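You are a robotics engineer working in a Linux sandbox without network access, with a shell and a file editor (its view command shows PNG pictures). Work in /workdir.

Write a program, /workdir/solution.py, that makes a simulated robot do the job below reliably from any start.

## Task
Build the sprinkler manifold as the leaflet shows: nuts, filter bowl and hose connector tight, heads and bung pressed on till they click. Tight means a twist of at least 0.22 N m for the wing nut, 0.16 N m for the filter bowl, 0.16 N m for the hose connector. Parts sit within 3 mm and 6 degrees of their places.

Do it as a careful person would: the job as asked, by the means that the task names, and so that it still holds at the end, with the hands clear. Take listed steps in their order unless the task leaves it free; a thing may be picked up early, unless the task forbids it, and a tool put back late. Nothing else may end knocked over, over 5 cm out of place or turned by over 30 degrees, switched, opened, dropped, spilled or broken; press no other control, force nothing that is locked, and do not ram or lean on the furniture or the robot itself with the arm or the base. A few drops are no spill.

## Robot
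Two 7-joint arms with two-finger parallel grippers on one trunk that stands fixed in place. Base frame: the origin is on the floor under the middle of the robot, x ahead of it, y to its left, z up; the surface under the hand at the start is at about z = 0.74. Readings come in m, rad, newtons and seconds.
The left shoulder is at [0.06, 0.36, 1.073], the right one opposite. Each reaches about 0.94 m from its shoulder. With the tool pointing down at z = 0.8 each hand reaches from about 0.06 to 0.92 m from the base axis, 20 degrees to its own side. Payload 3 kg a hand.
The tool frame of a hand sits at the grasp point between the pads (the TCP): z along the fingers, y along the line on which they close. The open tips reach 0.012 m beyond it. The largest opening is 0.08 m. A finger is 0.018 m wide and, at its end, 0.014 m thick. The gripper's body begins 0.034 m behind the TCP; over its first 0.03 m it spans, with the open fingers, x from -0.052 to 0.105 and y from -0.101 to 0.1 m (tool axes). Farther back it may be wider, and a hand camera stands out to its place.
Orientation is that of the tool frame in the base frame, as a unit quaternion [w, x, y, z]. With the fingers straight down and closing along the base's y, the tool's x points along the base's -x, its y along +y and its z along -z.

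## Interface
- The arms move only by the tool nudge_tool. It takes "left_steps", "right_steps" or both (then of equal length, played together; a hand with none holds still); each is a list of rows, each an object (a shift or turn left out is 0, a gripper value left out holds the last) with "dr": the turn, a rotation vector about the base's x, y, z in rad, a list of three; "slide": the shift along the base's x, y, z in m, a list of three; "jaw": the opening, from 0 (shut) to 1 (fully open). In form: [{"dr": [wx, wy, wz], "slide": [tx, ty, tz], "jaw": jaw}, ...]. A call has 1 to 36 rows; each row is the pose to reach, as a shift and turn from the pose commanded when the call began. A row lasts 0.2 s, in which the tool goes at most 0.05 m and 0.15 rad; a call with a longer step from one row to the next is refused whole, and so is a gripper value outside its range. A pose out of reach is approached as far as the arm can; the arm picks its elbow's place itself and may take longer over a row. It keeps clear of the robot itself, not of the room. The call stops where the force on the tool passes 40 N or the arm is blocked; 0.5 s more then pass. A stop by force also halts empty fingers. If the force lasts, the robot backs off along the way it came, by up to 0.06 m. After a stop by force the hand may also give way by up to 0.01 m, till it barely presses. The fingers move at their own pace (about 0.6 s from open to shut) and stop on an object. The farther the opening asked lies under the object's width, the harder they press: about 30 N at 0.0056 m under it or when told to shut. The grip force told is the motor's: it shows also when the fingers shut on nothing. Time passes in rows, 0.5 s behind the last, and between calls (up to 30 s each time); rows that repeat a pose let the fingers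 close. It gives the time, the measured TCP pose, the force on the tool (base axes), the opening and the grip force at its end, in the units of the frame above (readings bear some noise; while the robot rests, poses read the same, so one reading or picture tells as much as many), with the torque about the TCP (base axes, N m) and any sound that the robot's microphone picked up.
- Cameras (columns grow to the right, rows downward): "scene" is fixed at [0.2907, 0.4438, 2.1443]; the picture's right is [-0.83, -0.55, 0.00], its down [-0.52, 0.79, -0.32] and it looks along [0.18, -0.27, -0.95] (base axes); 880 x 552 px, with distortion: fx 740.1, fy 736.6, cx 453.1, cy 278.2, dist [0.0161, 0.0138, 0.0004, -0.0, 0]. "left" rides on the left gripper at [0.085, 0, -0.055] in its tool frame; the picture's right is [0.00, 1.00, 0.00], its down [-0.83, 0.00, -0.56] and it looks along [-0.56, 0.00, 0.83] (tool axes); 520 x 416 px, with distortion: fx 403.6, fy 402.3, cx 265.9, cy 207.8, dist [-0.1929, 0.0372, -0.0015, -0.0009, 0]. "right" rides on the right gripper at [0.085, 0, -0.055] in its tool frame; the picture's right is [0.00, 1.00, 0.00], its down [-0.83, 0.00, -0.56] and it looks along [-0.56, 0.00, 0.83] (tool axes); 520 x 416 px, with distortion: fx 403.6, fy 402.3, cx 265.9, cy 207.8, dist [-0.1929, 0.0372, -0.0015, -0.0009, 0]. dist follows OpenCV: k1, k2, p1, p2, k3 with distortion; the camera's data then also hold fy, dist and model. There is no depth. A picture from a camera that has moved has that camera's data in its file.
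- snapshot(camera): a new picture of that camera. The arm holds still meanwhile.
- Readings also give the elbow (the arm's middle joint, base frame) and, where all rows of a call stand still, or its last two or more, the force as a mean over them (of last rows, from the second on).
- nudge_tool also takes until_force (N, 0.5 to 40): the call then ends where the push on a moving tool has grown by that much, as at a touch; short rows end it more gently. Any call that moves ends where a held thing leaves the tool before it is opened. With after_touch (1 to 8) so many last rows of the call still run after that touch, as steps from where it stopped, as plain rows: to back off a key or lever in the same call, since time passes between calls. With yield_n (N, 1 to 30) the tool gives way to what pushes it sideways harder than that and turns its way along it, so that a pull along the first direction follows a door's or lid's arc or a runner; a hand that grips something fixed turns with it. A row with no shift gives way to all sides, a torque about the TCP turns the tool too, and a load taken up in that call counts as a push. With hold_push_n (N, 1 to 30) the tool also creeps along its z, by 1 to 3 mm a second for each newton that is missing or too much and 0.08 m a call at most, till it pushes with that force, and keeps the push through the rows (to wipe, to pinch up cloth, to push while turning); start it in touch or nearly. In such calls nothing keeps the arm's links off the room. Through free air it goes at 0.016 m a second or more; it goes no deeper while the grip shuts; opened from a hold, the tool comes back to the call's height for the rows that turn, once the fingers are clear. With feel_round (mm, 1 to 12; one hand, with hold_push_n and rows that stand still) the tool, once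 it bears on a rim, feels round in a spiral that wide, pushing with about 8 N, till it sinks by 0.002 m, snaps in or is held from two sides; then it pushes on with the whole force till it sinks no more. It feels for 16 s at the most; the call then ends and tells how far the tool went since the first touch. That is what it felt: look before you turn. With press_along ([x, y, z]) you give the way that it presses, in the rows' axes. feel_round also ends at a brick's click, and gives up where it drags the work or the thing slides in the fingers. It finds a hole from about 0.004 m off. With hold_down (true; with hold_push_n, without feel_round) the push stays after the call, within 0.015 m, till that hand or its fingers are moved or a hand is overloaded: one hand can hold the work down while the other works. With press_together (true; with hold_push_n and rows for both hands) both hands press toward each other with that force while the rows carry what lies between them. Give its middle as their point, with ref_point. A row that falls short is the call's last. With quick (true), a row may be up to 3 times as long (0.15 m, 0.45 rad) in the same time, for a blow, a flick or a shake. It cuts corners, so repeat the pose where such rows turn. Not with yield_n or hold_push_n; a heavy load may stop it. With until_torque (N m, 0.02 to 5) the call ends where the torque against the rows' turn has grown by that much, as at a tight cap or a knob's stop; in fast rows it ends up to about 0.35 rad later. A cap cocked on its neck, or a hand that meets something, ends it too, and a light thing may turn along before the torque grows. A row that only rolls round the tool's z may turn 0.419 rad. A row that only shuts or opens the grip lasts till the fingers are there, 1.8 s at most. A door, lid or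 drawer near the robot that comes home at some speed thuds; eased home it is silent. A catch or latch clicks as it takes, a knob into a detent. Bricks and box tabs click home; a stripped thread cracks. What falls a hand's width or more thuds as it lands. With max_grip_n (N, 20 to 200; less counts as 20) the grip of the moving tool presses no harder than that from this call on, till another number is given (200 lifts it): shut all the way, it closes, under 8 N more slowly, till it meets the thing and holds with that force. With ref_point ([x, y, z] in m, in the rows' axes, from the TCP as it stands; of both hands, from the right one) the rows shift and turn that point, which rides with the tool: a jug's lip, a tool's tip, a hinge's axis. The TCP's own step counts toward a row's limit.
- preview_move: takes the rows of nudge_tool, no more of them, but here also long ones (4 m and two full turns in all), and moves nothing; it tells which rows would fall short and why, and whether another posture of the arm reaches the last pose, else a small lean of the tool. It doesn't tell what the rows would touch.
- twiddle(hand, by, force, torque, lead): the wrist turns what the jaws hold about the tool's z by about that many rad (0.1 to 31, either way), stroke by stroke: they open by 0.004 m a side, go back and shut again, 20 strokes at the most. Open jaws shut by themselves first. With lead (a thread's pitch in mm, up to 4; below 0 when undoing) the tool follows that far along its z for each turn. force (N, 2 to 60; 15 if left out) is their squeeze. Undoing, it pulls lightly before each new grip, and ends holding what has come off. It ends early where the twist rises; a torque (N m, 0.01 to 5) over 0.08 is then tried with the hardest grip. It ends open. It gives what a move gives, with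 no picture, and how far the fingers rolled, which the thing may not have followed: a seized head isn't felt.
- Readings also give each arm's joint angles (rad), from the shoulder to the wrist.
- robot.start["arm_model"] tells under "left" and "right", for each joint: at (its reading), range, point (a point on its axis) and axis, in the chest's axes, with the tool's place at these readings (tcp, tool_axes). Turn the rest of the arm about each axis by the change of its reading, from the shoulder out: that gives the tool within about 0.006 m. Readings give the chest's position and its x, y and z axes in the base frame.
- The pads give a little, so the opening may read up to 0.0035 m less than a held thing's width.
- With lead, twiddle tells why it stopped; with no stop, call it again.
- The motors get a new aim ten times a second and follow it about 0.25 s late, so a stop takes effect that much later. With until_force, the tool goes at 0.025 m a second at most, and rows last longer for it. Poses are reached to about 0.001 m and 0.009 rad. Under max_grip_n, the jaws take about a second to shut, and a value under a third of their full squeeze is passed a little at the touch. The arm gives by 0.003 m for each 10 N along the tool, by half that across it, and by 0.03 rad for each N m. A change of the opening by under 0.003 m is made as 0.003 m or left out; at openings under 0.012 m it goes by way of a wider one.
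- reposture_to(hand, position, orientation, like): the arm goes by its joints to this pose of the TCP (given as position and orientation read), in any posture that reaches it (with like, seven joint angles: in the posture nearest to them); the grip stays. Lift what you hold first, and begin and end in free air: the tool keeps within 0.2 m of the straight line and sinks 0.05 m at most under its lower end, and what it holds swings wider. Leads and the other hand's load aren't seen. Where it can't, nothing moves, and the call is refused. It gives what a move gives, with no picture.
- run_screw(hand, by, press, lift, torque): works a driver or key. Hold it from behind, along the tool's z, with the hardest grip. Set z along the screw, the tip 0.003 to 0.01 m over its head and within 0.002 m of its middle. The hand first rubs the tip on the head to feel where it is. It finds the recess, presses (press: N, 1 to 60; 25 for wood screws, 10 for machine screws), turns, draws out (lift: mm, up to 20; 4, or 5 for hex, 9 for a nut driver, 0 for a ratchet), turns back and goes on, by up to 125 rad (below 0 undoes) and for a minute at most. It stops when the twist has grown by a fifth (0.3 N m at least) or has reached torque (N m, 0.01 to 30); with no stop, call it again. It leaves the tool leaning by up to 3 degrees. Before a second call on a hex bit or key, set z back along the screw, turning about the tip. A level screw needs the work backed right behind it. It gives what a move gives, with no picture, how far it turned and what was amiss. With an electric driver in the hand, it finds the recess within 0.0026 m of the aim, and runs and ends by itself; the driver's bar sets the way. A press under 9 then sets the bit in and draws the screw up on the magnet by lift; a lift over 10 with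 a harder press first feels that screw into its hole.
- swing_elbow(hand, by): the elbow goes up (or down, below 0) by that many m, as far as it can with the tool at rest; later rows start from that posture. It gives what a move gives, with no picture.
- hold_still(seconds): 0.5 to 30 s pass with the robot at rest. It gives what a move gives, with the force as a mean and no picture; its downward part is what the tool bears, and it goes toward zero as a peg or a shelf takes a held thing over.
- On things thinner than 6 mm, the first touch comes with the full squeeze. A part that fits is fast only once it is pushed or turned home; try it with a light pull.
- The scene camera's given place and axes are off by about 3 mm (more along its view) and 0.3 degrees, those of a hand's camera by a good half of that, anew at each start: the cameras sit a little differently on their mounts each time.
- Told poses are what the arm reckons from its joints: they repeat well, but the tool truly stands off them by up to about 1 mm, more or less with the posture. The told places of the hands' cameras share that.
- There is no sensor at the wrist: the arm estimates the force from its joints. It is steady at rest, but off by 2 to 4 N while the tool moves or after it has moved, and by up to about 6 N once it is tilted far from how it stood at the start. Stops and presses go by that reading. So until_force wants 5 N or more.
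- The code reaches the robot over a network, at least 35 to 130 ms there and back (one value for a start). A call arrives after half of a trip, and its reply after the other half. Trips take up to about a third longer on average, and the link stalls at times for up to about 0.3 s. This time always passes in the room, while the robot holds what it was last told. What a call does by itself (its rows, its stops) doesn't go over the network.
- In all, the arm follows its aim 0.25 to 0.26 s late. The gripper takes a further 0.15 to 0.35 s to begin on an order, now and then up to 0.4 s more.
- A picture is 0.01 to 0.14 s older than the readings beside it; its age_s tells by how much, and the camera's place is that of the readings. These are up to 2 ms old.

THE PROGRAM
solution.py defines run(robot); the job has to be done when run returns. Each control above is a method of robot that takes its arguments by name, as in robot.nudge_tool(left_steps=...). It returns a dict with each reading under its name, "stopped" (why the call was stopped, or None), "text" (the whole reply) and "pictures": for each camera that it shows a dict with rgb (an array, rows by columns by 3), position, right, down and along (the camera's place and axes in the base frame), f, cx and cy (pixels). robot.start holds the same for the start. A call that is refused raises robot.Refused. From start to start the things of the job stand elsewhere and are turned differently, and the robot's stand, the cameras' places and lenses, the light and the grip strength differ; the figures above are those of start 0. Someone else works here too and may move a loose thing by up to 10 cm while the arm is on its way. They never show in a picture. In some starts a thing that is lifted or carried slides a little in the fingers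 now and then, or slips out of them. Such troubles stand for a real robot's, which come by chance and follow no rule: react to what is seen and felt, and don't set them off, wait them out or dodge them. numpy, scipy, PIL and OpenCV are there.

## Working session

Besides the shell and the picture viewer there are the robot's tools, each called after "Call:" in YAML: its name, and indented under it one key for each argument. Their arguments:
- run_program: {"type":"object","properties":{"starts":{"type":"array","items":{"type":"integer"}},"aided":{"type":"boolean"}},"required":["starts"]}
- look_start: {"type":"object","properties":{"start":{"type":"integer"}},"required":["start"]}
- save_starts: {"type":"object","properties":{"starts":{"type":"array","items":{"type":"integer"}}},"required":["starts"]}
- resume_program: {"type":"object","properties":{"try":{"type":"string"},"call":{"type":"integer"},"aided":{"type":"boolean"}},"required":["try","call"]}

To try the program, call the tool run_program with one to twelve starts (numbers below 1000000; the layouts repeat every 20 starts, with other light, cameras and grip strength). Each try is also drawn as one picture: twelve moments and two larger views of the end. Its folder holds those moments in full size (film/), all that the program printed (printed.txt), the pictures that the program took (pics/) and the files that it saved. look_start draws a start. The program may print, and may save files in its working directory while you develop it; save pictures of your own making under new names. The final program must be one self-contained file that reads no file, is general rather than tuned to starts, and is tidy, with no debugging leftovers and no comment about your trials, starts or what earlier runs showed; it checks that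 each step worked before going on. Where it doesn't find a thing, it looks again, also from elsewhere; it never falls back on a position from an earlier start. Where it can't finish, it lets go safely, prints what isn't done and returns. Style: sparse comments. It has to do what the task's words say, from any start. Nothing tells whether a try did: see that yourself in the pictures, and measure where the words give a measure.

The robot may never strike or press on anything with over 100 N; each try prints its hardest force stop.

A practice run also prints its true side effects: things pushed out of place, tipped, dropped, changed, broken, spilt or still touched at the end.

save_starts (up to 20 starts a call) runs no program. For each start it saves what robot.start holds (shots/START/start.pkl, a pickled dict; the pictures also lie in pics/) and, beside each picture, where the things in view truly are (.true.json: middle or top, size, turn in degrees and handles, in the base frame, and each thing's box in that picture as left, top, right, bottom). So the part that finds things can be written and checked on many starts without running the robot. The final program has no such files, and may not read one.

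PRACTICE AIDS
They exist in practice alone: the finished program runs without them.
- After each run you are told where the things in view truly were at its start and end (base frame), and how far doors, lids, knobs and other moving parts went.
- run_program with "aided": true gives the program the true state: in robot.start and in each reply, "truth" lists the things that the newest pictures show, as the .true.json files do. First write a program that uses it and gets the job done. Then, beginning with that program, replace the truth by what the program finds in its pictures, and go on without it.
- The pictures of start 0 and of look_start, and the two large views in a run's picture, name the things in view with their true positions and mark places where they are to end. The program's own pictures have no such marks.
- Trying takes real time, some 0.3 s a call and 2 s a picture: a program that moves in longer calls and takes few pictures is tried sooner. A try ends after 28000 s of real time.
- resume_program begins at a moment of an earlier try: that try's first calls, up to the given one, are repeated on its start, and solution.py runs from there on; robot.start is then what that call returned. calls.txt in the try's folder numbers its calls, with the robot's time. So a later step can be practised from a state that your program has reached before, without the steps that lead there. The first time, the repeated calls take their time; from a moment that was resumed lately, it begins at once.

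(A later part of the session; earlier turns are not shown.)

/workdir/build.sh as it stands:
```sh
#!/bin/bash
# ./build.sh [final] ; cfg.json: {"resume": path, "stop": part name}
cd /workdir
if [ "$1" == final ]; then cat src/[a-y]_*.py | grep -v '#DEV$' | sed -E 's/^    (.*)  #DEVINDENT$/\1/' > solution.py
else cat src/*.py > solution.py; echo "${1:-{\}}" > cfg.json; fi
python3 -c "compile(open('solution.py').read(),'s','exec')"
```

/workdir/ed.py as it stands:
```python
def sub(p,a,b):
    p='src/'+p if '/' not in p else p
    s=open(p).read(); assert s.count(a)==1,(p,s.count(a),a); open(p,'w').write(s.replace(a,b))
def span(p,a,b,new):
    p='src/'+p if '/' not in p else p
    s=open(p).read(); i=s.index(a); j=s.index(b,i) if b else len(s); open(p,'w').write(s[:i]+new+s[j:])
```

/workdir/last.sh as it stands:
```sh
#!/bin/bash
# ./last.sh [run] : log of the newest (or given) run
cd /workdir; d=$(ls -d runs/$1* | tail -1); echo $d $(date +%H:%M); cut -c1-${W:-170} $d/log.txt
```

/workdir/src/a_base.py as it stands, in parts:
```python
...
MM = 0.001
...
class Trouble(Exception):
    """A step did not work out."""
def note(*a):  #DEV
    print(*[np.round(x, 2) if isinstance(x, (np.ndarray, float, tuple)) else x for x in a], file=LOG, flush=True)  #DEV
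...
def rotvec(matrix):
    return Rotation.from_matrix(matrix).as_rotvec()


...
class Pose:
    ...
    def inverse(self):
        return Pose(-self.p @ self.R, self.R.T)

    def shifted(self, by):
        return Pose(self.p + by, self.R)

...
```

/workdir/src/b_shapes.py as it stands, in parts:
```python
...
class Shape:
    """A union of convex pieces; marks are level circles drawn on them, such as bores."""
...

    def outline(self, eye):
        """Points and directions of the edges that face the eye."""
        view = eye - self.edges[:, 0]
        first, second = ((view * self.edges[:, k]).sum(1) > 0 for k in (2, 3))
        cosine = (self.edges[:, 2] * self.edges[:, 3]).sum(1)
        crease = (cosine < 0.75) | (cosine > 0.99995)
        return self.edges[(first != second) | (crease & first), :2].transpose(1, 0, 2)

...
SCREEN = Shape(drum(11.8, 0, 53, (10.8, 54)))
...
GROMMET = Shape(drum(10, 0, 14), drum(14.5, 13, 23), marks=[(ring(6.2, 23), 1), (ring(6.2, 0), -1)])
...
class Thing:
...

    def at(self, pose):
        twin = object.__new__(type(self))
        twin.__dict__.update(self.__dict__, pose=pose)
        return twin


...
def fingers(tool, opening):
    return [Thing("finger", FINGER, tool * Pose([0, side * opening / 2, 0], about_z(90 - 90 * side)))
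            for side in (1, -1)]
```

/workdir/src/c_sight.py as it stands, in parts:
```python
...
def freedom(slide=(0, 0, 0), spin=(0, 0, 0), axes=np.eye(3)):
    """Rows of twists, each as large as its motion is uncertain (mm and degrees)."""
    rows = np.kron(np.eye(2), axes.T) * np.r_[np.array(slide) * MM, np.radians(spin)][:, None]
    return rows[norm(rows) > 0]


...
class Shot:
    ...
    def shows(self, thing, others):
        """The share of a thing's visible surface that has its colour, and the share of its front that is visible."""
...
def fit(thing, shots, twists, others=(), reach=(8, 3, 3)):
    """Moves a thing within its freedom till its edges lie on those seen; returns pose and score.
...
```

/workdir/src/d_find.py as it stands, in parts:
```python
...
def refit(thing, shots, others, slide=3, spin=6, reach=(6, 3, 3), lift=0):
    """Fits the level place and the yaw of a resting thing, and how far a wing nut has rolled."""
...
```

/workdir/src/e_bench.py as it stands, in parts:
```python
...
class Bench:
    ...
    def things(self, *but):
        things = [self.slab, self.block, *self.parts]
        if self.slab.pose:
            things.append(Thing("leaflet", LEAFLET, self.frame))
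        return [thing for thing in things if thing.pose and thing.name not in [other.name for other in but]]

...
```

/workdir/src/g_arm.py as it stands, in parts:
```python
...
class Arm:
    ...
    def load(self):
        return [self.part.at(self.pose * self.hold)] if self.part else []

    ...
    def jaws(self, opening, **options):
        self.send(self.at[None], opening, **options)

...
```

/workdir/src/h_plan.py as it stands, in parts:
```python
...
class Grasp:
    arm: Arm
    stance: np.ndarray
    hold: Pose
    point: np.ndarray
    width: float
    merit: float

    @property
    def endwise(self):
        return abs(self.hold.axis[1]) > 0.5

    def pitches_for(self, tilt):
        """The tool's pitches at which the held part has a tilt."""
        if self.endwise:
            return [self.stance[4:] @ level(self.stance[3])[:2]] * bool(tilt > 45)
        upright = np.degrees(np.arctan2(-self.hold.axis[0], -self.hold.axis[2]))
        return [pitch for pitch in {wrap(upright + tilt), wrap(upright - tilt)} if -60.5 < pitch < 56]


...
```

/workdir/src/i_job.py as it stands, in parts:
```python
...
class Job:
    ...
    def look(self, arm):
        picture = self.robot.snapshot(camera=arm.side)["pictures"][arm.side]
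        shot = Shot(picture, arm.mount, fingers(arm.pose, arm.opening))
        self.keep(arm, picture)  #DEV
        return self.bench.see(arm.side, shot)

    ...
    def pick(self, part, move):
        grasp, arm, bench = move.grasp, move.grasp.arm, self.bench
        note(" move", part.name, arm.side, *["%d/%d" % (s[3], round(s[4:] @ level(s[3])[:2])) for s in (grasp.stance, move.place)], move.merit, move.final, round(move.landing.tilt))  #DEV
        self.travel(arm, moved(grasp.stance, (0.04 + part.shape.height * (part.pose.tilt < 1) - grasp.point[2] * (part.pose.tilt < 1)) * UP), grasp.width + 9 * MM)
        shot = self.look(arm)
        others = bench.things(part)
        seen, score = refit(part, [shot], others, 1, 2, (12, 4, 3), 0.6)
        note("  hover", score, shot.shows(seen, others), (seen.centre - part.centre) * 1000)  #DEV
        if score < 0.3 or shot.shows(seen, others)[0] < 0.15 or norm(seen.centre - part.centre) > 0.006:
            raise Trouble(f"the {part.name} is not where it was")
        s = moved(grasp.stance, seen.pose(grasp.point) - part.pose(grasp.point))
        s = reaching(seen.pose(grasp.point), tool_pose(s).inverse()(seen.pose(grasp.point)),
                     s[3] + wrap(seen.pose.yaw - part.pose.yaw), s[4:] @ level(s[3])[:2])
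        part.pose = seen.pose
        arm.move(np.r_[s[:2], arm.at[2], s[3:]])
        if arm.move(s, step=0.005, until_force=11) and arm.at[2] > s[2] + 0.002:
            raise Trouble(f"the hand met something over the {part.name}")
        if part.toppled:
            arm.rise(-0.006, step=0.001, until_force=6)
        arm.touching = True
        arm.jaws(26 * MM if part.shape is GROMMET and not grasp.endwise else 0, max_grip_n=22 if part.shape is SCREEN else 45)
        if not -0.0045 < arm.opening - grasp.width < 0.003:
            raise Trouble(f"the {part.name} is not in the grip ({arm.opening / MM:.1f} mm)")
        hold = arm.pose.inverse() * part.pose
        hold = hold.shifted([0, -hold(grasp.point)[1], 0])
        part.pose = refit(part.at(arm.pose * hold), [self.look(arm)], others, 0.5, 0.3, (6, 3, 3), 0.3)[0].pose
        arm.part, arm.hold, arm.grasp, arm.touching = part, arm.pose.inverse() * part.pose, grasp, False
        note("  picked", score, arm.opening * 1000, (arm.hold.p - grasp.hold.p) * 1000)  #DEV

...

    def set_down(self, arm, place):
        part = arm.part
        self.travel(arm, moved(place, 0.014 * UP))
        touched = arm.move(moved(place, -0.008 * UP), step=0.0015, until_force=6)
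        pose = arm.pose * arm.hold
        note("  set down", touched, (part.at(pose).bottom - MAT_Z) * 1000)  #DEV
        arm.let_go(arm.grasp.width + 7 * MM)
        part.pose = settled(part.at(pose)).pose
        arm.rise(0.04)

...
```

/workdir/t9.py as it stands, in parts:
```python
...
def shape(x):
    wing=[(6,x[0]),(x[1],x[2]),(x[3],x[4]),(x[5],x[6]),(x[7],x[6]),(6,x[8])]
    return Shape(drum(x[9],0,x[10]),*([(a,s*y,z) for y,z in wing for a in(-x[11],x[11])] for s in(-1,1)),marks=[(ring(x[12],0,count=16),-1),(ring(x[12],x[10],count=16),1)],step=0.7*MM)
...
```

```bash
cd /workdir && sed -n 271,510p src/i_job.py; cat src/z_dev.py; cat x3.py
```

```text
        kin = [other for other in self.bench.loose() if other.pose and other.shape is part.shape and other.colour == part.colour]
        if len(kin) > 1:
            moves = [self.planner(other).next_move(other.pose, False) for other in kin]
            kin = [kin[np.argmax([move.merit if move else -np.inf for move in moves])]]
        for other in kin:
            part.pose, other.pose = other.pose, part.pose

    def bring(self, part):
        """Takes a part to its seat, setting it down on the way where it has to be turned or handed over."""
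        self.choose(part)
        for _ in range(8):
            self.inspect(part)
            for may_shift in (False, True) if part.shape is NUT and part.pose.tilt > 1 else (True,):
                plan = partial(Planner.next_move, pose=part.pose, may_shift=may_shift)
                move = plan(self.planner(part))
                if move or self.make_room(part, plan):
                    break
            else:
                raise Trouble(f"there is no room to handle the {part.name}")
            if move:
                self.pick(part, move)
                if move.final:
                    return self.insert(move.grasp.arm, move.place)
                self.set_down(move.grasp.arm, move.place)
        raise Trouble(f"the {part.name} could not be brought to its place")

    def make_room(self, part, plan, *absent):
        """Moves aside a loose part that stands in the way of a plan, if there is one."""
        places = np.array([part.centre, self.bench.goal(part).p])
        others = [other for other in self.bench.loose() if other.pose and other is not part]
        others.sort(key=lambda other: norm(other.centre - places).min() + 0.05 * (other.pose.tilt > 1))

        def helpful(other, group):
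            for move in islice(self.planner(other).clearings(places), 6):
                if plan(Planner(self.bench, self.arms, part, (*group, *absent), [settled(other.at(move.landing))])):
                    return move

        for group in (group for count in (1, 2, 3) for group in combinations(others[:4], count)):
            if plan(self.planner(part, *group, *absent)):
                for other in (other for other in group if helpful(other, group)):
                    self.inspect(other)
                    move = helpful(other, group)
                    if move:
                        self.pick(other, move)
                        self.set_down(move.grasp.arm, move.place)
                        return True
        return False

    def with_room(self, part, plan, *absent):
        for _ in range(4):
            found = plan(self.planner(part, *absent))
            if found:
                return found
            if not self.make_room(part, plan, *absent):
                break
        raise Trouble(f"there is no room to fasten the {part.name}")

    # ---- fastening

    def height_of(self, part, arm):
        """Looks how far a mounted part stands over its seat."""
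        bench = self.bench
        shot = self.look(arm)
        if part is not bench.pipe:
            self.track(arm, [shot])
        goal, others = bench.goal(part), bench.things(part)
        yaws = part.pose.yaw + np.arange(0, 180, 20) if part.shape is NUT else [goal.yaw]
        play, spin = (1, 0.5) if part.shape is PIPE else (0.3, 6 * (part.shape is NUT))
        twists = np.vstack([freedom((0, 0, 2), (0, 0, spin)), freedom((play, play, 0))])
        foot = goal.p
        fits = [fit(part.at(Pose(foot + lift * MM * UP, about_z(yaw))), [shot], twists, others, (9, 3, 3))
                for lift in (0, 3, 6, 10) for yaw in yaws]
        pose, score = max(fits, key=lambda pair: pair[1])
        colour = shot.shows(part.at(pose), others)[0]
        note("  seen", score, colour, (pose.p - foot) * 1000, pose.yaw, "t", arm.reply["t"])  #DEV
        if score < 0.4 or colour < 0.15:
            part.pose, part.mounted = None, False
            raise Trouble(f"the {part.name} is not in its place")
        part.pose = pose
        return pose.p[2] - foot[2]

    def press(self, part):
        arm, s = self.with_room(part, Planner.pressing)
        s[:2] += (part.pose([0, 0, part.shape.height]) - self.bench.goal(part).p)[:2] * (part.shape.height > 0.03 or part.shape is HEAD)
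        above = max(0.0, part.pose.p[2] - self.bench.goal(part).p[2])
        self.travel(arm, moved(s, (above + 0.004) * UP), 0)
        arm.touching = True
        arm.move(moved(s, -0.026 * UP), step=0.001, until_force=part.push)
        note("  pressed", (arm.pose.p[2] - s[2]) * 1000)  #DEV
        part.clicked |= arm.snapped
        arm.touching = False
        arm.rise(0.035)
        arm.jaws(0.04)
        return arm

    def screw(self, part):
        arm, stances, first, last, width = self.with_room(part, Planner.gripping_stroke)
        opening = width + 7 * MM
        note(" screw", arm.side, stances.keywords, first, last)  #DEV
        self.travel(arm, moved(stances(first), 0.04 * UP), opening)
        self.track(arm, [self.look(arm)])
        shift = self.bench.goal(part).p - tool_pose(stances(first))(stances.args[1])
        shift[2] = 0
        if arm.move(moved(stances(first), shift), step=0.005, until_force=11):
            raise Trouble(f"the hand met something at the {part.name}")
        turned = stops = 0
        while stops < 2 and turned < 6 * 360:
            arm.touching = True
            arm.jaws(0, max_grip_n=32)
            if abs(arm.opening - width) > 0.004:
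                raise Trouble(f"the {part.name} is not in the grip")
            yaws = np.linspace(first, last, int((first - last) / (3 if stops else 6)) + 2)[1:]
            stopped = arm.move(*moved(stances(yaws), shift), until_torque=0.4)
            stops = stops + 1 if stopped and (not stops or first - arm.at[3] < 35) else int(stopped)
            turned += first - arm.at[3]
            if stopped or turned > 700: note("  turned", turned, stopped, arm.torque[2], arm.force, arm.opening * 1000)  #DEV
            arm.let_go(opening)
            if stops < 2:
                arm.move(*moved(stances(np.linspace(arm.at[3], first, int((first - arm.at[3]) / 7) + 2)), shift))
        arm.rise(0.04)
        if stops < 2:
            raise Trouble(f"the {part.name} does not come tight")
        return arm

    def spin(self, part):
        """Runs a wing nut down between the finger tips, half a turn at a time."""
        arm, stances, first, last = self.with_room(part, Planner.fork_stroke, self.bench.slab, self.bench.pipe)
        note(" spin", arm.side, stances.keywords, first, last)  #DEV
        middle = (first + last) / 2
        self.travel(arm, moved(stances(middle), 0.035 * UP), 0.04)
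        above = self.height_of(part, arm)
        shift = self.bench.goal(part).p - tool_pose(stances(middle))([0, 0, 10 * MM])
        shift[2] = 0
        arm.jaws(FORK_GAP)
        wings, stops, tight_at = part.pose.yaw + 90, 0, None
        for _ in range(30):
            yaw = first - (first - wings) % 180
            yaw += 180 * (yaw < last + 40)
            s = moved(stances(yaw), shift)
            arm.move(moved(np.r_[s[:3], arm.at[3], s[4:]], (above + 0.013) * UP))
            arm.roll(yaw)
            arm.move(moved(s, (above + 0.002) * UP), step=0.004, until_force=7) or arm.move(moved(s, -0.004 * UP), step=0.001, until_force=6)
            touch = arm.pose.p[2] - s[2]
            if touch > above + 0.004:
                arm.rise(0.025)
                arm.jaws(0.04)
                raise Trouble(f"the fingers did not find the {part.name}'s wings")
            arm.touching, above = True, touch
            s[2] += touch + 0.3 * MM
            while stops < 2 and arm.at[3] > last + 1:
                stopped = arm.move(np.r_[s[:3], last, s[4:]], angle=3 if stops else 7.4, until_torque=0.4)
                note("  fork", yaw, touch * 1000, arm.at[3], stopped, arm.torque @ arm.pose.axis, arm.force)  #DEV
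                stops = stops + 1 if stopped and (not stops or abs(wrap(arm.at[3] - tight_at, 180)) < 20) else int(stopped)
                tight_at = arm.at[3]
                arm.move(np.r_[s[:3], arm.at[3] + (24 if stopped else 17), s[4:]])
                if not stopped:
                    break
            wings = arm.at[3]
            arm.touching = False
            if stops == 2:
                arm.rise(0.035)
                arm.jaws(0.04)
                return arm
        arm.rise(0.035)
        raise Trouble(f"the {part.name} does not come tight")

    def fasten(self, part, arm):
        if part.shape is NUT:
            arm = self.spin(part)
        elif part.shape in (BOWL, CONNECTOR):
            self.height_of(part, arm)
            arm = self.screw(part)
        elif part.push and (self.height_of(part, arm) > 1.2 * MM or part.shape is GROMMET
                            or (part.shape in (BUNG, HEAD) and not part.clicked)):
            arm = self.press(part)
        elif part.push:
            return
        if self.height_of(part, arm) > 1.8 * MM:
            raise Trouble(f"the {part.name} is not right down")

    def recover(self):
        """Frees the hands; a held part is put on the mat."""
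        for arm in self.arms:
            part, touching = arm.part, arm.touching
            if part and "left the tool" not in arm.stopped and arm.opening > 0.008:
                arm.touching = False
                arm.rise(0.03)
                grasp = replace(arm.grasp, hold=arm.hold)
                planner = self.planner(part)
                for spot in planner.spots(arm.pose.p):
                    move = planner.setting_down([grasp], spot, part.pose.tilt) or planner.setting_down([grasp], spot, 0)
                    if move:
                        self.set_down(arm, move.place)
                        break
            elif part:
                part.pose = None
            if arm.part or touching:
                arm.let_go(arm.opening + 0.008)
            if not arm.parked:
                arm.rise(0.03)

    def mount(self, part):
        arm = None
        for _ in range(6):
            try:
                if not part.mounted:
                    arm = self.bring(part)
                elif not arm:
                    self.look_at(part, self.bench.frame.yaw + 90 + np.array([0, 30, -30, 60, -60]))
                    arm = next(arm for arm in self.arms if not arm.parked)
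                self.fasten(part, arm)
                return True
            except Trouble as trouble:
                print(trouble)
                note("!!", trouble, "call", self.robot.n)  #DEV
                arm = None
                self.recover()
        return False


def run(robot):
    job = Job(robot)
    job = dev_hook(job)  #DEV
    try:
        if not job.bench.slab.pose:  #DEV
            job.begin()  #DEVINDENT
        for part in job.bench.parts:
            if part.done: continue  #DEV
            job.checkpoint(part)  #DEV
            if not job.mount(part):
                break
            part.done = True
    except (Trouble, robot.Refused) as trouble:
        print(trouble)
    for arm in job.arms:
        job.park(arm)
    print("not done:", [part.name for part in job.bench.parts if not part.done])


import os, pickle, json, sys, time  #DEVFILE
CFG = json.load(open('/workdir/cfg.json'))
LOG = open('log.txt', 'w')


class Counted:
    def __init__(self, robot):
        self.robot, self.n = robot, 0
        self.start, self.Refused = robot.start, robot.Refused

    def __getattr__(self, name):
        def call(**k):
            self.n += 1
            return getattr(self.robot, name)(**k)
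        return call


def plain(v):
    return ('Pose', v.p, v.R) if isinstance(v, Pose) else v


def unplain(v):
    return Pose(*v[1:]) if isinstance(v, tuple) and len(v) == 3 and isinstance(v[0], str) and v[0] == 'Pose' else v


def state_of(job):
    b = job.bench
    pack = lambda o, skip: {k: plain(v) for k, v in o.__dict__.items() if k not in skip}
    return dict(n=job.robot.n, frame=plain(b.frame), tints=dict(b.tints), things=[pack(t, ('shape',)) for t in (b.slab, b.block, *b.parts)],
                arms=[dict(pack(a, ('robot', 'part', 'reply', 'grasp')), held=a.part and a.part.name, t=a.reply['t']) for a in job.arms])


def restore(bench, arms, S):
    bench.frame, bench.tints = unplain(S['frame']), S['tints']
    for t, d in zip((bench.slab, bench.block, *bench.parts), S['things']):
        t.__dict__.update({k: unplain(v) for k, v in d.items() if k in ('pose', 'mounted', 'done', 'clicked', 'score')})
    for a, d in zip(arms, S['arms']):
        a.__dict__.update({k: unplain(v) for k, v in d.items()})
        a.part = next((p for p in bench.parts if p.name == d['held']), None); a.reply = {'t': d['t']}


def checkpoint(job, part):
    note('==', part.name, 'call', job.robot.n, 't', max(a.reply['t'] for a in job.arms), 'cpu', round(time.process_time()))
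    pickle.dump(state_of(job), open('cp_%d.pkl' % job.robot.n, 'wb'))
    if part.name == CFG.get('stop'): raise Trouble('dev stop')


def keep(job, arm, picture):
    LOG.write('[%d]' % job.robot.n)
    job.pics = getattr(job, 'pics', 0) + 1
    pickle.dump((job.pics, arm.side, {k: v for k, v in picture.items() if k != 'rgb'}, state_of(job)), open('shots.pkl', 'ab'))


Job.checkpoint, Job.keep = checkpoint, keep
_Job = Job
_init = Job.__init__


def init(self, robot):
    robot = Counted(robot)
    if 'arm_model' in robot.start and not CFG.get('resume'):
        return _init(self, robot)
    S = pickle.load(open(CFG['resume'], 'rb'))
    self.robot, self.bench, self.arms = robot, Bench(), [object.__new__(Arm) for _ in range(2)]
    restore(self.bench, self.arms, S); robot.n = S['n']
    for a in self.arms: a.robot = robot


Job.__init__ = init


def dev_hook(job):
    if CFG.get('exp'):
        exec(compile(open('/workdir/' + CFG['exp']).read(), 'exp', 'exec'), globals())
        if not experiment(job):
            for p in job.bench.parts: p.done = True
    return job
def experiment(job):
    B=job.bench; p=B.parts[1]
    for k in range(10):
        try:
            job.inspect(p)
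            note('STATE',round(p.pose.tilt),round(np.degrees(np.arcsin(p.pose.R[2,1]))))
            P=job.planner(p)
            if p.pose.tilt<1:
                m=P.setting_down([g for g in P.grasps(p.pose) if g.width>0.02],B.frame([-0.06,-0.14,0]),90)
            else:
                G=[g for g in P.grasps(p.pose) if norm(g.stance[4:])<1 and g.arm.side=='left']
                m=P.setting_down(G,B.frame([-0.06,-0.13,0]),90,B.frame.yaw-90+(k%3-1)*10)
            job.pick(p,m); arm=m.grasp.arm
            job.travel(arm, moved(m.place, 0.01 * UP))
            arm.move(moved(m.place, -0.008 * UP), step=0.0015, until_force=6)
            if k%3==0: arm.rise(0.0015)
            note('release',k%3==0,(p.at(arm.pose*arm.hold).bottom-MAT_Z)*1000)
            p.pose=settled(p.at(arm.pose*arm.hold)).pose
            arm.let_go(0.04); arm.rise(0.04)
        except Trouble as t:
            note('!!',t); job.recover()
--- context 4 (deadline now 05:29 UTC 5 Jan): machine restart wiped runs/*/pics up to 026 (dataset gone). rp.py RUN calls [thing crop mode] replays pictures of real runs
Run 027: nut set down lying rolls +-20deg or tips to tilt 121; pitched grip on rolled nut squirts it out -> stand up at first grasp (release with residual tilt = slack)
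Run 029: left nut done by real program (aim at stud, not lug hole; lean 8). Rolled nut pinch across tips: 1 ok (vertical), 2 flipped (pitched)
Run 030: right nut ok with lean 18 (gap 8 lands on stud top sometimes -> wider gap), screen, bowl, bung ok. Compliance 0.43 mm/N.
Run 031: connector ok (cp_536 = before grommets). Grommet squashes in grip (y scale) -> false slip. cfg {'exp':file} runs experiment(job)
```

View /workdir/start0/pics/000_scene.png

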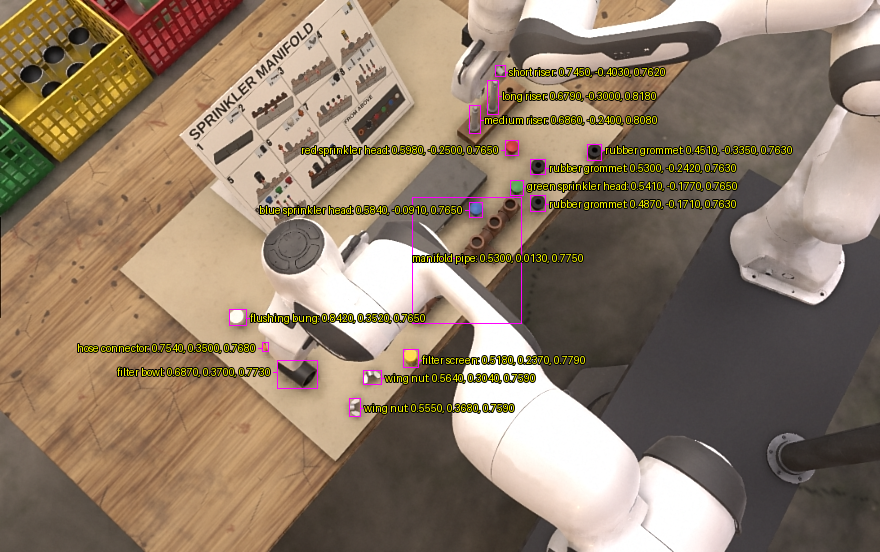

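```bash
cd /workdir
cat > /tmp/e.py <<'EOF'
from ed import *
sub('b_shapes.py','''    def outline(self, eye):''','''    def squeezed(self, across, share):
        M = np.eye(3) + (share - 1) * np.outer(across, across)
        return Shape(*(piece @ M / MM for piece in self.pieces), marks=[(mark @ M, side) for mark, side in self.marks])

    def outline(self, eye):''')
sub('b_shapes.py','''    def at(self, pose):
        twin = object.__new__(type(self))
        twin.__dict__.update(self.__dict__, pose=pose)''','''    def at(self, pose, shape=None):
        twin = object.__new__(type(self))
        twin.__dict__.update(self.__dict__, pose=pose, shape=shape or self.shape)''')
sub('g_arm.py','''        return [self.part.at(self.pose * self.hold)] if self.part else []''','''        return [self.part.at(self.pose * self.hold, self.grasp.shape)] if self.part else []''')
sub('h_plan.py','''    width: float
    merit: float

    @property
    def endwise''','''    width: float
    merit: float
    shape: Shape = None
    score: float = 0.0

    @property
    def endwise''')
span('i_job.py','''        arm.jaws(26 * MM if part''','''    def set_down''','''        soft = part.shape is GROMMET and not grasp.endwise
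        arm.jaws(26 * MM if soft else 0, max_grip_n=22 if part.shape is SCREEN else 45)
        if not -0.0045 - 0.003 * soft < arm.opening - grasp.width < 0.003:
            raise Trouble(f"the {part.name} is not in the grip ({arm.opening / MM:.1f} mm)")
        hold = arm.pose.inverse() * part.pose
        hold = hold.shifted([0, -hold(grasp.point)[1], 0])
        grasp.shape = part.shape.squeezed(hold.R[1], arm.opening / grasp.width) if soft else part.shape
        held, grasp.score = refit(part.at(arm.pose * hold, grasp.shape), [self.look(arm)], others, 0.5, 0.3, (6, 3, 3), 0.3)
        part.pose = held.pose
        arm.part, arm.hold, arm.grasp, arm.touching = part, arm.pose.inverse() * part.pose, grasp, False
        note("  picked", grasp.score, arm.opening * 1000, (arm.hold.p - grasp.hold.p) * 1000)  #DEV

    def check_hold(self, arm, shot):
        """Sees whether the held part has slid in the fingers."""
        part, = arm.load
        others = self.bench.things(part)
        steady = fit(part, [shot], freedom((0.4, 0.4, 0.3), (0.2, 0.4, 0.2), arm.pose.R), others, (3, 3))
        loose = freedom((3, 0, 3), (0, 5, 0), arm.pose.R)
        slid = fit(part, [shot], np.vstack([loose, freedom((0, 0.4, 0), (0, 0, 0), arm.pose.R)]), others, (20, 8, 3, 3))
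        pose, score = slid if steady[1] < min(slid[1] - 0.08, arm.grasp.score - 0.1) else steady
        note("  hold", steady[1], (steady[0].p - part.pose.p) @ arm.pose.R * 1000, slid[1], (slid[0].p - part.pose.p) @ arm.pose.R * 1000, np.degrees(rotvec(slid[0].R @ part.pose.R.T) @ arm.pose.R)[1], shot.shows(part.at(pose), others))  #DEV
        if score < 0.35 or shot.shows(part.at(pose), others)[0] < 0.12:
            raise Trouble(f"the {part.name} does not sit right in the hand")
        arm.hold = arm.pose.inverse() * pose

''')
EOF
./py /tmp/e.py && cat py && ./build.sh '{"resume":"/workdir/runs/031_start3/cp_536.pkl"}'; cat rp.py
```

```text
#!/bin/bash
cd /workdir; PYTHONPATH=/workdir:$PYTHONPATH OMP_NUM_THREADS=1 OPENBLAS_NUM_THREADS=1 exec python3 "$@"
"""./py rp.py RUN calls [thing] [crop] : overlay + classes for pictures of a run"""
from vis import *
import sys, os
_src=open('src/z_dev.py').read()
exec(_src[_src.index('def plain'):_src.index('def checkpoint')])
def rundir(r): return sorted(glob.glob('runs/%s*'%r))[0] if '_' not in r else 'runs/'+r
def records(r):
    d=rundir(r); out={}
    with open(d+'/shots.pkl','rb') as f:
        while True:
            try: n,side,pic,S=pickle.load(f)
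            except EOFError: break
            out[S['n']]=(d,side,pic,S)
    F=[f for f in sorted(glob.glob(d+'/pics/*.png'),key=lambda f:int(f.split('/')[-1].split('_')[0])) if '/000_' not in f]
    for k,f in zip(list(out)[::-1],F[::-1]): out[k][3]['file']=f
    return out
def picfile(rec):
    d,side,pic,S=rec
    return S['file']
def world(rec):
    d,side,pic,S=rec
    B=Bench(); A=[object.__new__(Arm) for _ in range(2)]; restore(B,A,S); arm=A[side=='right']
    p=dict(pic); p['rgb']=cv2.imread(picfile(rec))[:,:,::-1]
    shot=B.see(side,Shot(p,arm.mount,fingers(arm.pose,arm.opening)))
    return B,A,arm,shot
if __name__=='__main__':
    R=records(sys.argv[1])
    if len(sys.argv)<3: print({k:v[1][0] for k,v in R.items()}); sys.exit()
    ims=[];lab=[]
    mode=sys.argv[5] if len(sys.argv)>5 else 'oc'
    for k in [int(a) for a in sys.argv[2].split(',')]:
        B,A,arm,shot=world(R[k])
        things=[t for t in B.things(*arm.load) if t.name!='leaflet']+arm.load
        crop=int(sys.argv[4]) if len(sys.argv)>4 and sys.argv[4]!='0' else None
        if len(sys.argv)>3 and sys.argv[3]: things.sort(key=lambda t:t.name!=sys.argv[3])
        sc=max(1,round(200/crop)) if crop else 1
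        def cut(im):
            im=cv2.resize(im[::-1,::-1],None,fx=sc,fy=sc,interpolation=cv2.INTER_NEAREST)
            if crop:
                c=(shot.project(things[0].centre)*sc).astype(int); h=crop*sc
                im=cv2.copyMakeBorder(im,2*h,2*h,2*h,2*h,cv2.BORDER_CONSTANT); c=c.clip(-h,np.array(shot.size)*sc+h)+2*h; im=im[c[1]-h:c[1]+h,c[0]-h:c[0]+h]
            return im[::-1,::-1].copy()
        if 'r' in mode: ims.append(cut(shot.rgb[::-1,::-1,::-1])); lab.append(str(k))
        if 'o' in mode: ims.append(overlay(shot,things,scale=sc,crop=crop,gamma=0.7)); lab.append(str(k))
        if 'c' in mode: ims.append(cut(classes(shot))); lab.append(str(k))
    mont(ims,'v/a.png',min(len(ims),4 if ims[0].shape[1]<450 else 3) if len(ims)!=4 or ims[0].shape[1]<450 else 2,1,lab)
```

Call:
resume_program:
  try: "031_start3"
  call: 536

```text
start 3: the program ran to its end; ended at 1795 s after 323 calls; force stops 0; side effects: none; picture: runs/033_start3/film.png
truly, at the start (base frame, m): manifold pipe middle [0.5, 0.001, 0.775], turned -95.0 degrees; rubber grommet middle [0.45, -0.403, 0.763], turned -4.0 degrees; long riser middle [0.655, -0.308, 0.818], turned -95.0 degrees; rubber grommet middle [0.427, -0.283, 0.763], turned -141.0 degrees; short riser middle [0.609, -0.33, 0.792], turned -18.0 degrees; rubber grommet middle [0.519, -0.45, 0.763], turned -9.0 degrees; medium riser middle [0.661, -0.249, 0.808], turned -95.0 degrees; filter screen middle [0.604, 0.317, 0.779], turned 92.0 degrees; wing nut middle [0.568, 0.244, 0.759], turned -169.0 degrees; wing nut middle [0.484, 0.299, 0.759], turned 69.0 degrees; red sprinkler head middle [0.595, -0.376, 0.765], turned 173.0 degrees; green sprinkler head middle [0.423, -0.357, 0.765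], turned -102.0 degrees; blue sprinkler head middle [0.701, -0.443, 0.765], turned -123.0 degrees; filter bowl middle [0.698, 0.404, 0.773], turned -138.0 degrees; hose connector middle [0.527, 0.364, 0.768], turned 47.0 degrees; flushing bung middle [0.538, 0.202, 0.765], turned -119.0 degrees
truly, at the end (base frame, m): manifold pipe middle [0.635, -0.011, 0.8], turned -95.0 degrees; rubber grommet middle [0.65, 0.009, 0.821], turned -65.0 degrees; long riser middle [0.655, -0.308, 0.818], turned -95.0 degrees; rubber grommet middle [0.645, -0.046, 0.821], turned -123.0 degrees; short riser middle [0.645, -0.046, 0.854], turned -165.0 degrees; rubber grommet middle [0.64, -0.101, 0.821], turned 53.0 degrees; medium riser middle [0.711, -0.078, 0.777], turned -98.0 degrees; wing nut middle [0.608, -0.054, 0.792], turned 53.0 degrees; wing nut middle [0.616, 0.038, 0.792], turned -119.0 degrees; red sprinkler head middle [0.595, -0.376, 0.765], turned 173.0 degrees; green sprinkler head middle [0.423, -0.357, 0.765], turned -102.0 degrees; blue sprinkler head middle [0.701, -0.443, 0.765], turned -123.0 degrees; filter bowl middle [0.655, 0.069, 0.845], turned -41.0 degrees; hose connector middle [0.66, 0.127, 0.833], turned 61.0 degrees; flushing bung middle [0.635, -0.15, 0.822], turned -149.0 degrees; riser block middle [0.655, -0.308, 0.764], turned -95.0 degrees
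the medium riser is not in its place
the medium riser was not found
the medium riser was not found
the medium riser was not found
the medium riser was not found
the medium riser was not found
not done: ['medium riser', 'long riser', 'green head', 'blue head', 'red head']
```

```bash
cd /workdir && ./last.sh | head -90
```

```text
runs/033_start3 23:05
== short riser's grommet call 536 t 1160.6 cpu 1
[539][541] inspect short riser's grommet [(0.9, 0, 0, [290.0, -195.0, 11.0])]
 move short riser's grommet left -60/0 -45/0 8.71 True 0
[544]  hover 0.84 [1. 1.] [ 0.36 -0.27  0.09]
[548]  picked 0.78 24.7 [0.19 0.19 0.42]
[550]  hold 0.7 [-0.34  0.1  -0.26] 0.71 [-0.14  0.11 -0.47] 0.29 [0.98 0.81]
  lag [-0.08 -0.02  0.29]
  push 7 -1.01 [ 0.82 -0.22] [0 0] [-0.2  1.   1. ]
  push 13 -1.01 [ 0.52 -0.02] [0 0] [-1.   0.6  1. ]
[557]  seen 0.83 0.9 [0.07 0.04 9.9 ] -5.22 t 1204.4
  pressed 0.45
[563]  seen 0.88 0.84 [ 0.05 -0.05  0.79] -4.96 t 1224.9
== medium riser's grommet call 563 t 1224.9 cpu 4
[565][567] inspect medium riser's grommet [(0.91, 0, 0, [447.0, -88.0, 11.0])]
 move medium riser's grommet right -15/-10 45/-10 7.33 True 0
[569]  hover 0.87 [1. 1.] [ 0.16 -0.29  0.05]
[573]  picked 0.78 26.4 [-0.21  0.35 -0.04]
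[575]  hold 0.73 [ 0.27 -0.14  0.18] 0.73 [ 0.33 -0.14  0.24] 0.12 [1.   0.86]
  lag [-0.04 -0.43  0.28]
  push 7 -2.73 [-0.14 -0.03] [0 0] [-0.7  1.4  1.8]
  push 13 -2.83 [0.06 0.07] [0 0] [-1.6  1.1  1.7]
[582]  seen 0.81 1.0 [ 0.08 -0.01 11.06] -4.89 t 1260.6
  pressed -0.91
[588]  track 0.55 [ 0.69 -0.94  0.  ] -0.23
  seen 0.86 0.84 [0.1  0.08 0.1 ] -5.12 t 1279.8
== long riser's grommet call 588 t 1279.8 cpu 6
[591][593] inspect long riser's grommet [(0.94, 0, 0, [407.0, -161.0, 11.0])]
 move long riser's grommet right 0/-10 -60/-10 6.73 True 0
[595]  hover 0.88 [1. 1.] [ 0.08 -0.22  0.02]
[599]  picked 0.78 26.2 [-0.09 -0.07  0.25]
[601]  hold 0.69 [0.46 0.31 0.33] 0.71 [0.17 0.31 0.71] -0.09 [1.   0.85]
  lag [ 0.52  0.   -0.98]
  push 7 -2.67 [-0.08  0.  ] [0 0] [-1.2  1.9  2.9]
  push 13 -2.78 [ 0.02 -0.1 ] [0 0] [-0.9  1.6  1.7]
[608]  seen 0.85 0.98 [ 0.18 -0.07 10.12] -4.96 t 1320.8
  pressed -0.88
[614]  seen 0.83 0.84 [ 0.19 -0.13 -0.6 ] -4.84 t 1337.2
== short riser call 614 t 1337.2 cpu 7
[616][618] inspect short riser [(0.79, 0, 0, [320.0, -9.0, 40.0])]
 move short riser right 180/0 30/0 7.35 True 0
[620]  hover 0.63 [0.87 1.  ] [ 0.61 -0.33 -0.17]
[624]  picked 0.65 13.4 [-0.84 -0.3   0.26]
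[626]  hold 0.74 [-0.31  0.15 -0.2 ] 0.75 [-0.51  0.17 -0.29] -0.16 [0.84 0.82]
  lag [ 0.1   0.17 -0.66]
  push 7 16.34 [0.6  0.07] [0 0] [-1.1  0.8  1.1]
  push 13 14.43 [0.5  0.07] [0 0] [-0.5  1.   1.9]
  push 20 0.04 [0.8  0.17] [0 0] [0.9 2.7 2.3]
  push 27 0.04 [0.7  0.07] [0 0] [1.6 3.5 1.7]
[635]  seen 0.77 0.98 [-0.2   0.23  0.07] -4.98 t 1385.2
== medium riser call 635 t 1385.2 cpu 9
[638][640] inspect medium riser [(0.81, 0, 0, [234.0, 35.0, 56.0]), (0.8, 0, 0, [234.0, 35.0, 56.0])]
 move medium riser right 45/0 30/0 8.29 True 0
[642]  hover 0.71 [0.93 0.96] [-0.56 -0.37 -0.17]
[646]  picked 0.74 13.7 [-0.64 -0.03 -0.25]
[648]  hold 0.71 [-0.02  0.1  -0.  ] 0.72 [-0.11  0.1   0.04] -0.06 [0.92 0.82]
  lag [-0.13  0.34  0.14]
  push 7 18.34 [0.17 0.04] [0 0] [-1.7  1.8  1.6]
  push 13 18.14 [ 0.17 -0.26] [0 0] [-2.2  1.6  1.7]
  push 20 17.64 [ 0.57 -0.06] [0 0] [-1.   2.2  0.1]
  push 7 18.14 [1.67 0.14] [1.2 0. ] [-1.7  0.2  0.8]
  push 13 17.74 [ 1.77 -0.26] [1.2 0. ] [-2.2  0.5  3.1]
  push 20 17.54 [1.87 0.24] [1.2 0. ] [-2.2  1.3  1.9]
  push 7 18.14 [0.17 0.94] [0.6  1.04] [-0.7  1.6  0.7]
  push 13 17.84 [0.47 1.04] [0.6  1.04] [-0.5  1.1  0.6]
  push 20 17.74 [0.67 1.04] [0.6  1.04] [-0.4  2.   3.1]
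  push 7 18.04 [-1.03  1.04] [-0.6   1.04] [-0.5  0.5 -0.2]
  push 13 17.63 [-0.93  1.04] [-0.6   1.04] [-1.6  0.7  0.9]
  push 20 17.04 [-0.63  1.44] [-0.6   1.04] [-0.3  0.7  3.3]
  push 7 17.83 [-1.33 -0.36] [-1.2  0. ] [-0.7  0.4  1.9]
  push 13 17.23 [-1.23 -0.46] [-1.2  0. ] [-1.1  0.9  2.4]
  push 20 16.94 [-0.73  0.14] [-1.2  0. ] [-1.8  0.2  3.2]
  push 7 17.74 [-2.03 -1.26] [-0.6  -1.04] [-0.3  0.8  1.2]
  push 13 17.64 [-2.03 -1.16] [-0.6  -1.04] [-1.8  0.3  1.2]
  push 20 16.84 [-1.63 -1.76] [-0.6  -1.04] [-0.2  1.8  2.6]
  push 7 17.64 [-0.43 -0.66] [ 0.6  -1.04] [-1.6  0.4  0.6]
  push 13 17.43 [-0.03 -0.96] [ 0.6  -1.04] [-2.   0.7  1.7]
  push 20 16.84 [ 0.37 -1.46] [ 0.6  -1.04] [-1.9  0.3  7. ]
  push 7 17.04 [2.07 0.14] [2.4 0. ] [-0.9  1.6  0.6]
  push 13 16.74 [1.97 0.14] [2.4 0. ] [-1.2  1.4  1.6]
  push 20 16.63 [2.67 0.34] [2.4 0. ] [0.1 0.7 0. ]
  push 7 16.74 [0.37 2.04] [1.2  2.08] [-1.5  0.   1.4]
  push 13 16.44 [0.47 2.04] [1.2  2.08] [-0.9 -0.2  1.7]
  push 20 16.24 [2.27 2.94] [1.2  2.08] [-2.6  0.8  3.7]
  push 27 15.34 [5.07 4.64] [1.2  2.08] [-1.8  0.5  2.7]
[697]  track 0.44 [1.   1.84 0.  ] -0.3
  seen 0.13 0.3 [-0.02 -0.   -0.66] -5.89 t 1500.8
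!! the medium riser is not in its place call 697
[700][702][705][707] survey: missing ['medium riser'] weak []
[709][711][714][716] survey: missing ['medium riser'] weak []
```

```bash
cd /workdir && ./py rp.py 033 588,626,648,697 "medium riser's grommet" 70 ro; grep -n "" runs/033_start3/calls.txt | sed -n 645,660p | cut -c1-250
```

```text
645:645 1404.9 s nudge_tool
646:646 1404.9 s snapshot
647:647 1408.4 s nudge_tool
648:648 1408.5 s snapshot
649:649 1410.1 s nudge_tool
650:650 1410.9 s nudge_tool
651:651 1413.4 s nudge_tool
652:652 1415.7 s nudge_tool
653:653 1418.5 s nudge_tool
654:654 1419.3 s nudge_tool
655:655 1420.1 s nudge_tool
656:656 1422.5 s nudge_tool
657:657 1424.7 s nudge_tool
658:658 1427.9 s nudge_tool
659:659 1428.7 s nudge_tool
660:660 1429.5 s nudge_toolTraceback (most recent call last):
  File "/workdir/rp.py", line 33, in <module>
    things=[t for t in B.things(*arm.load) if t.name!='leaflet']+arm.load
                                 ^^^^^^^^
  File "src/g_arm.py", line 39, in load
    return [self.part.at(self.pose * self.hold, self.grasp.shape)] if self.part else []
                                                ^^^^^^^^^^
AttributeError: 'Arm' object has no attribute 'grasp'
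```

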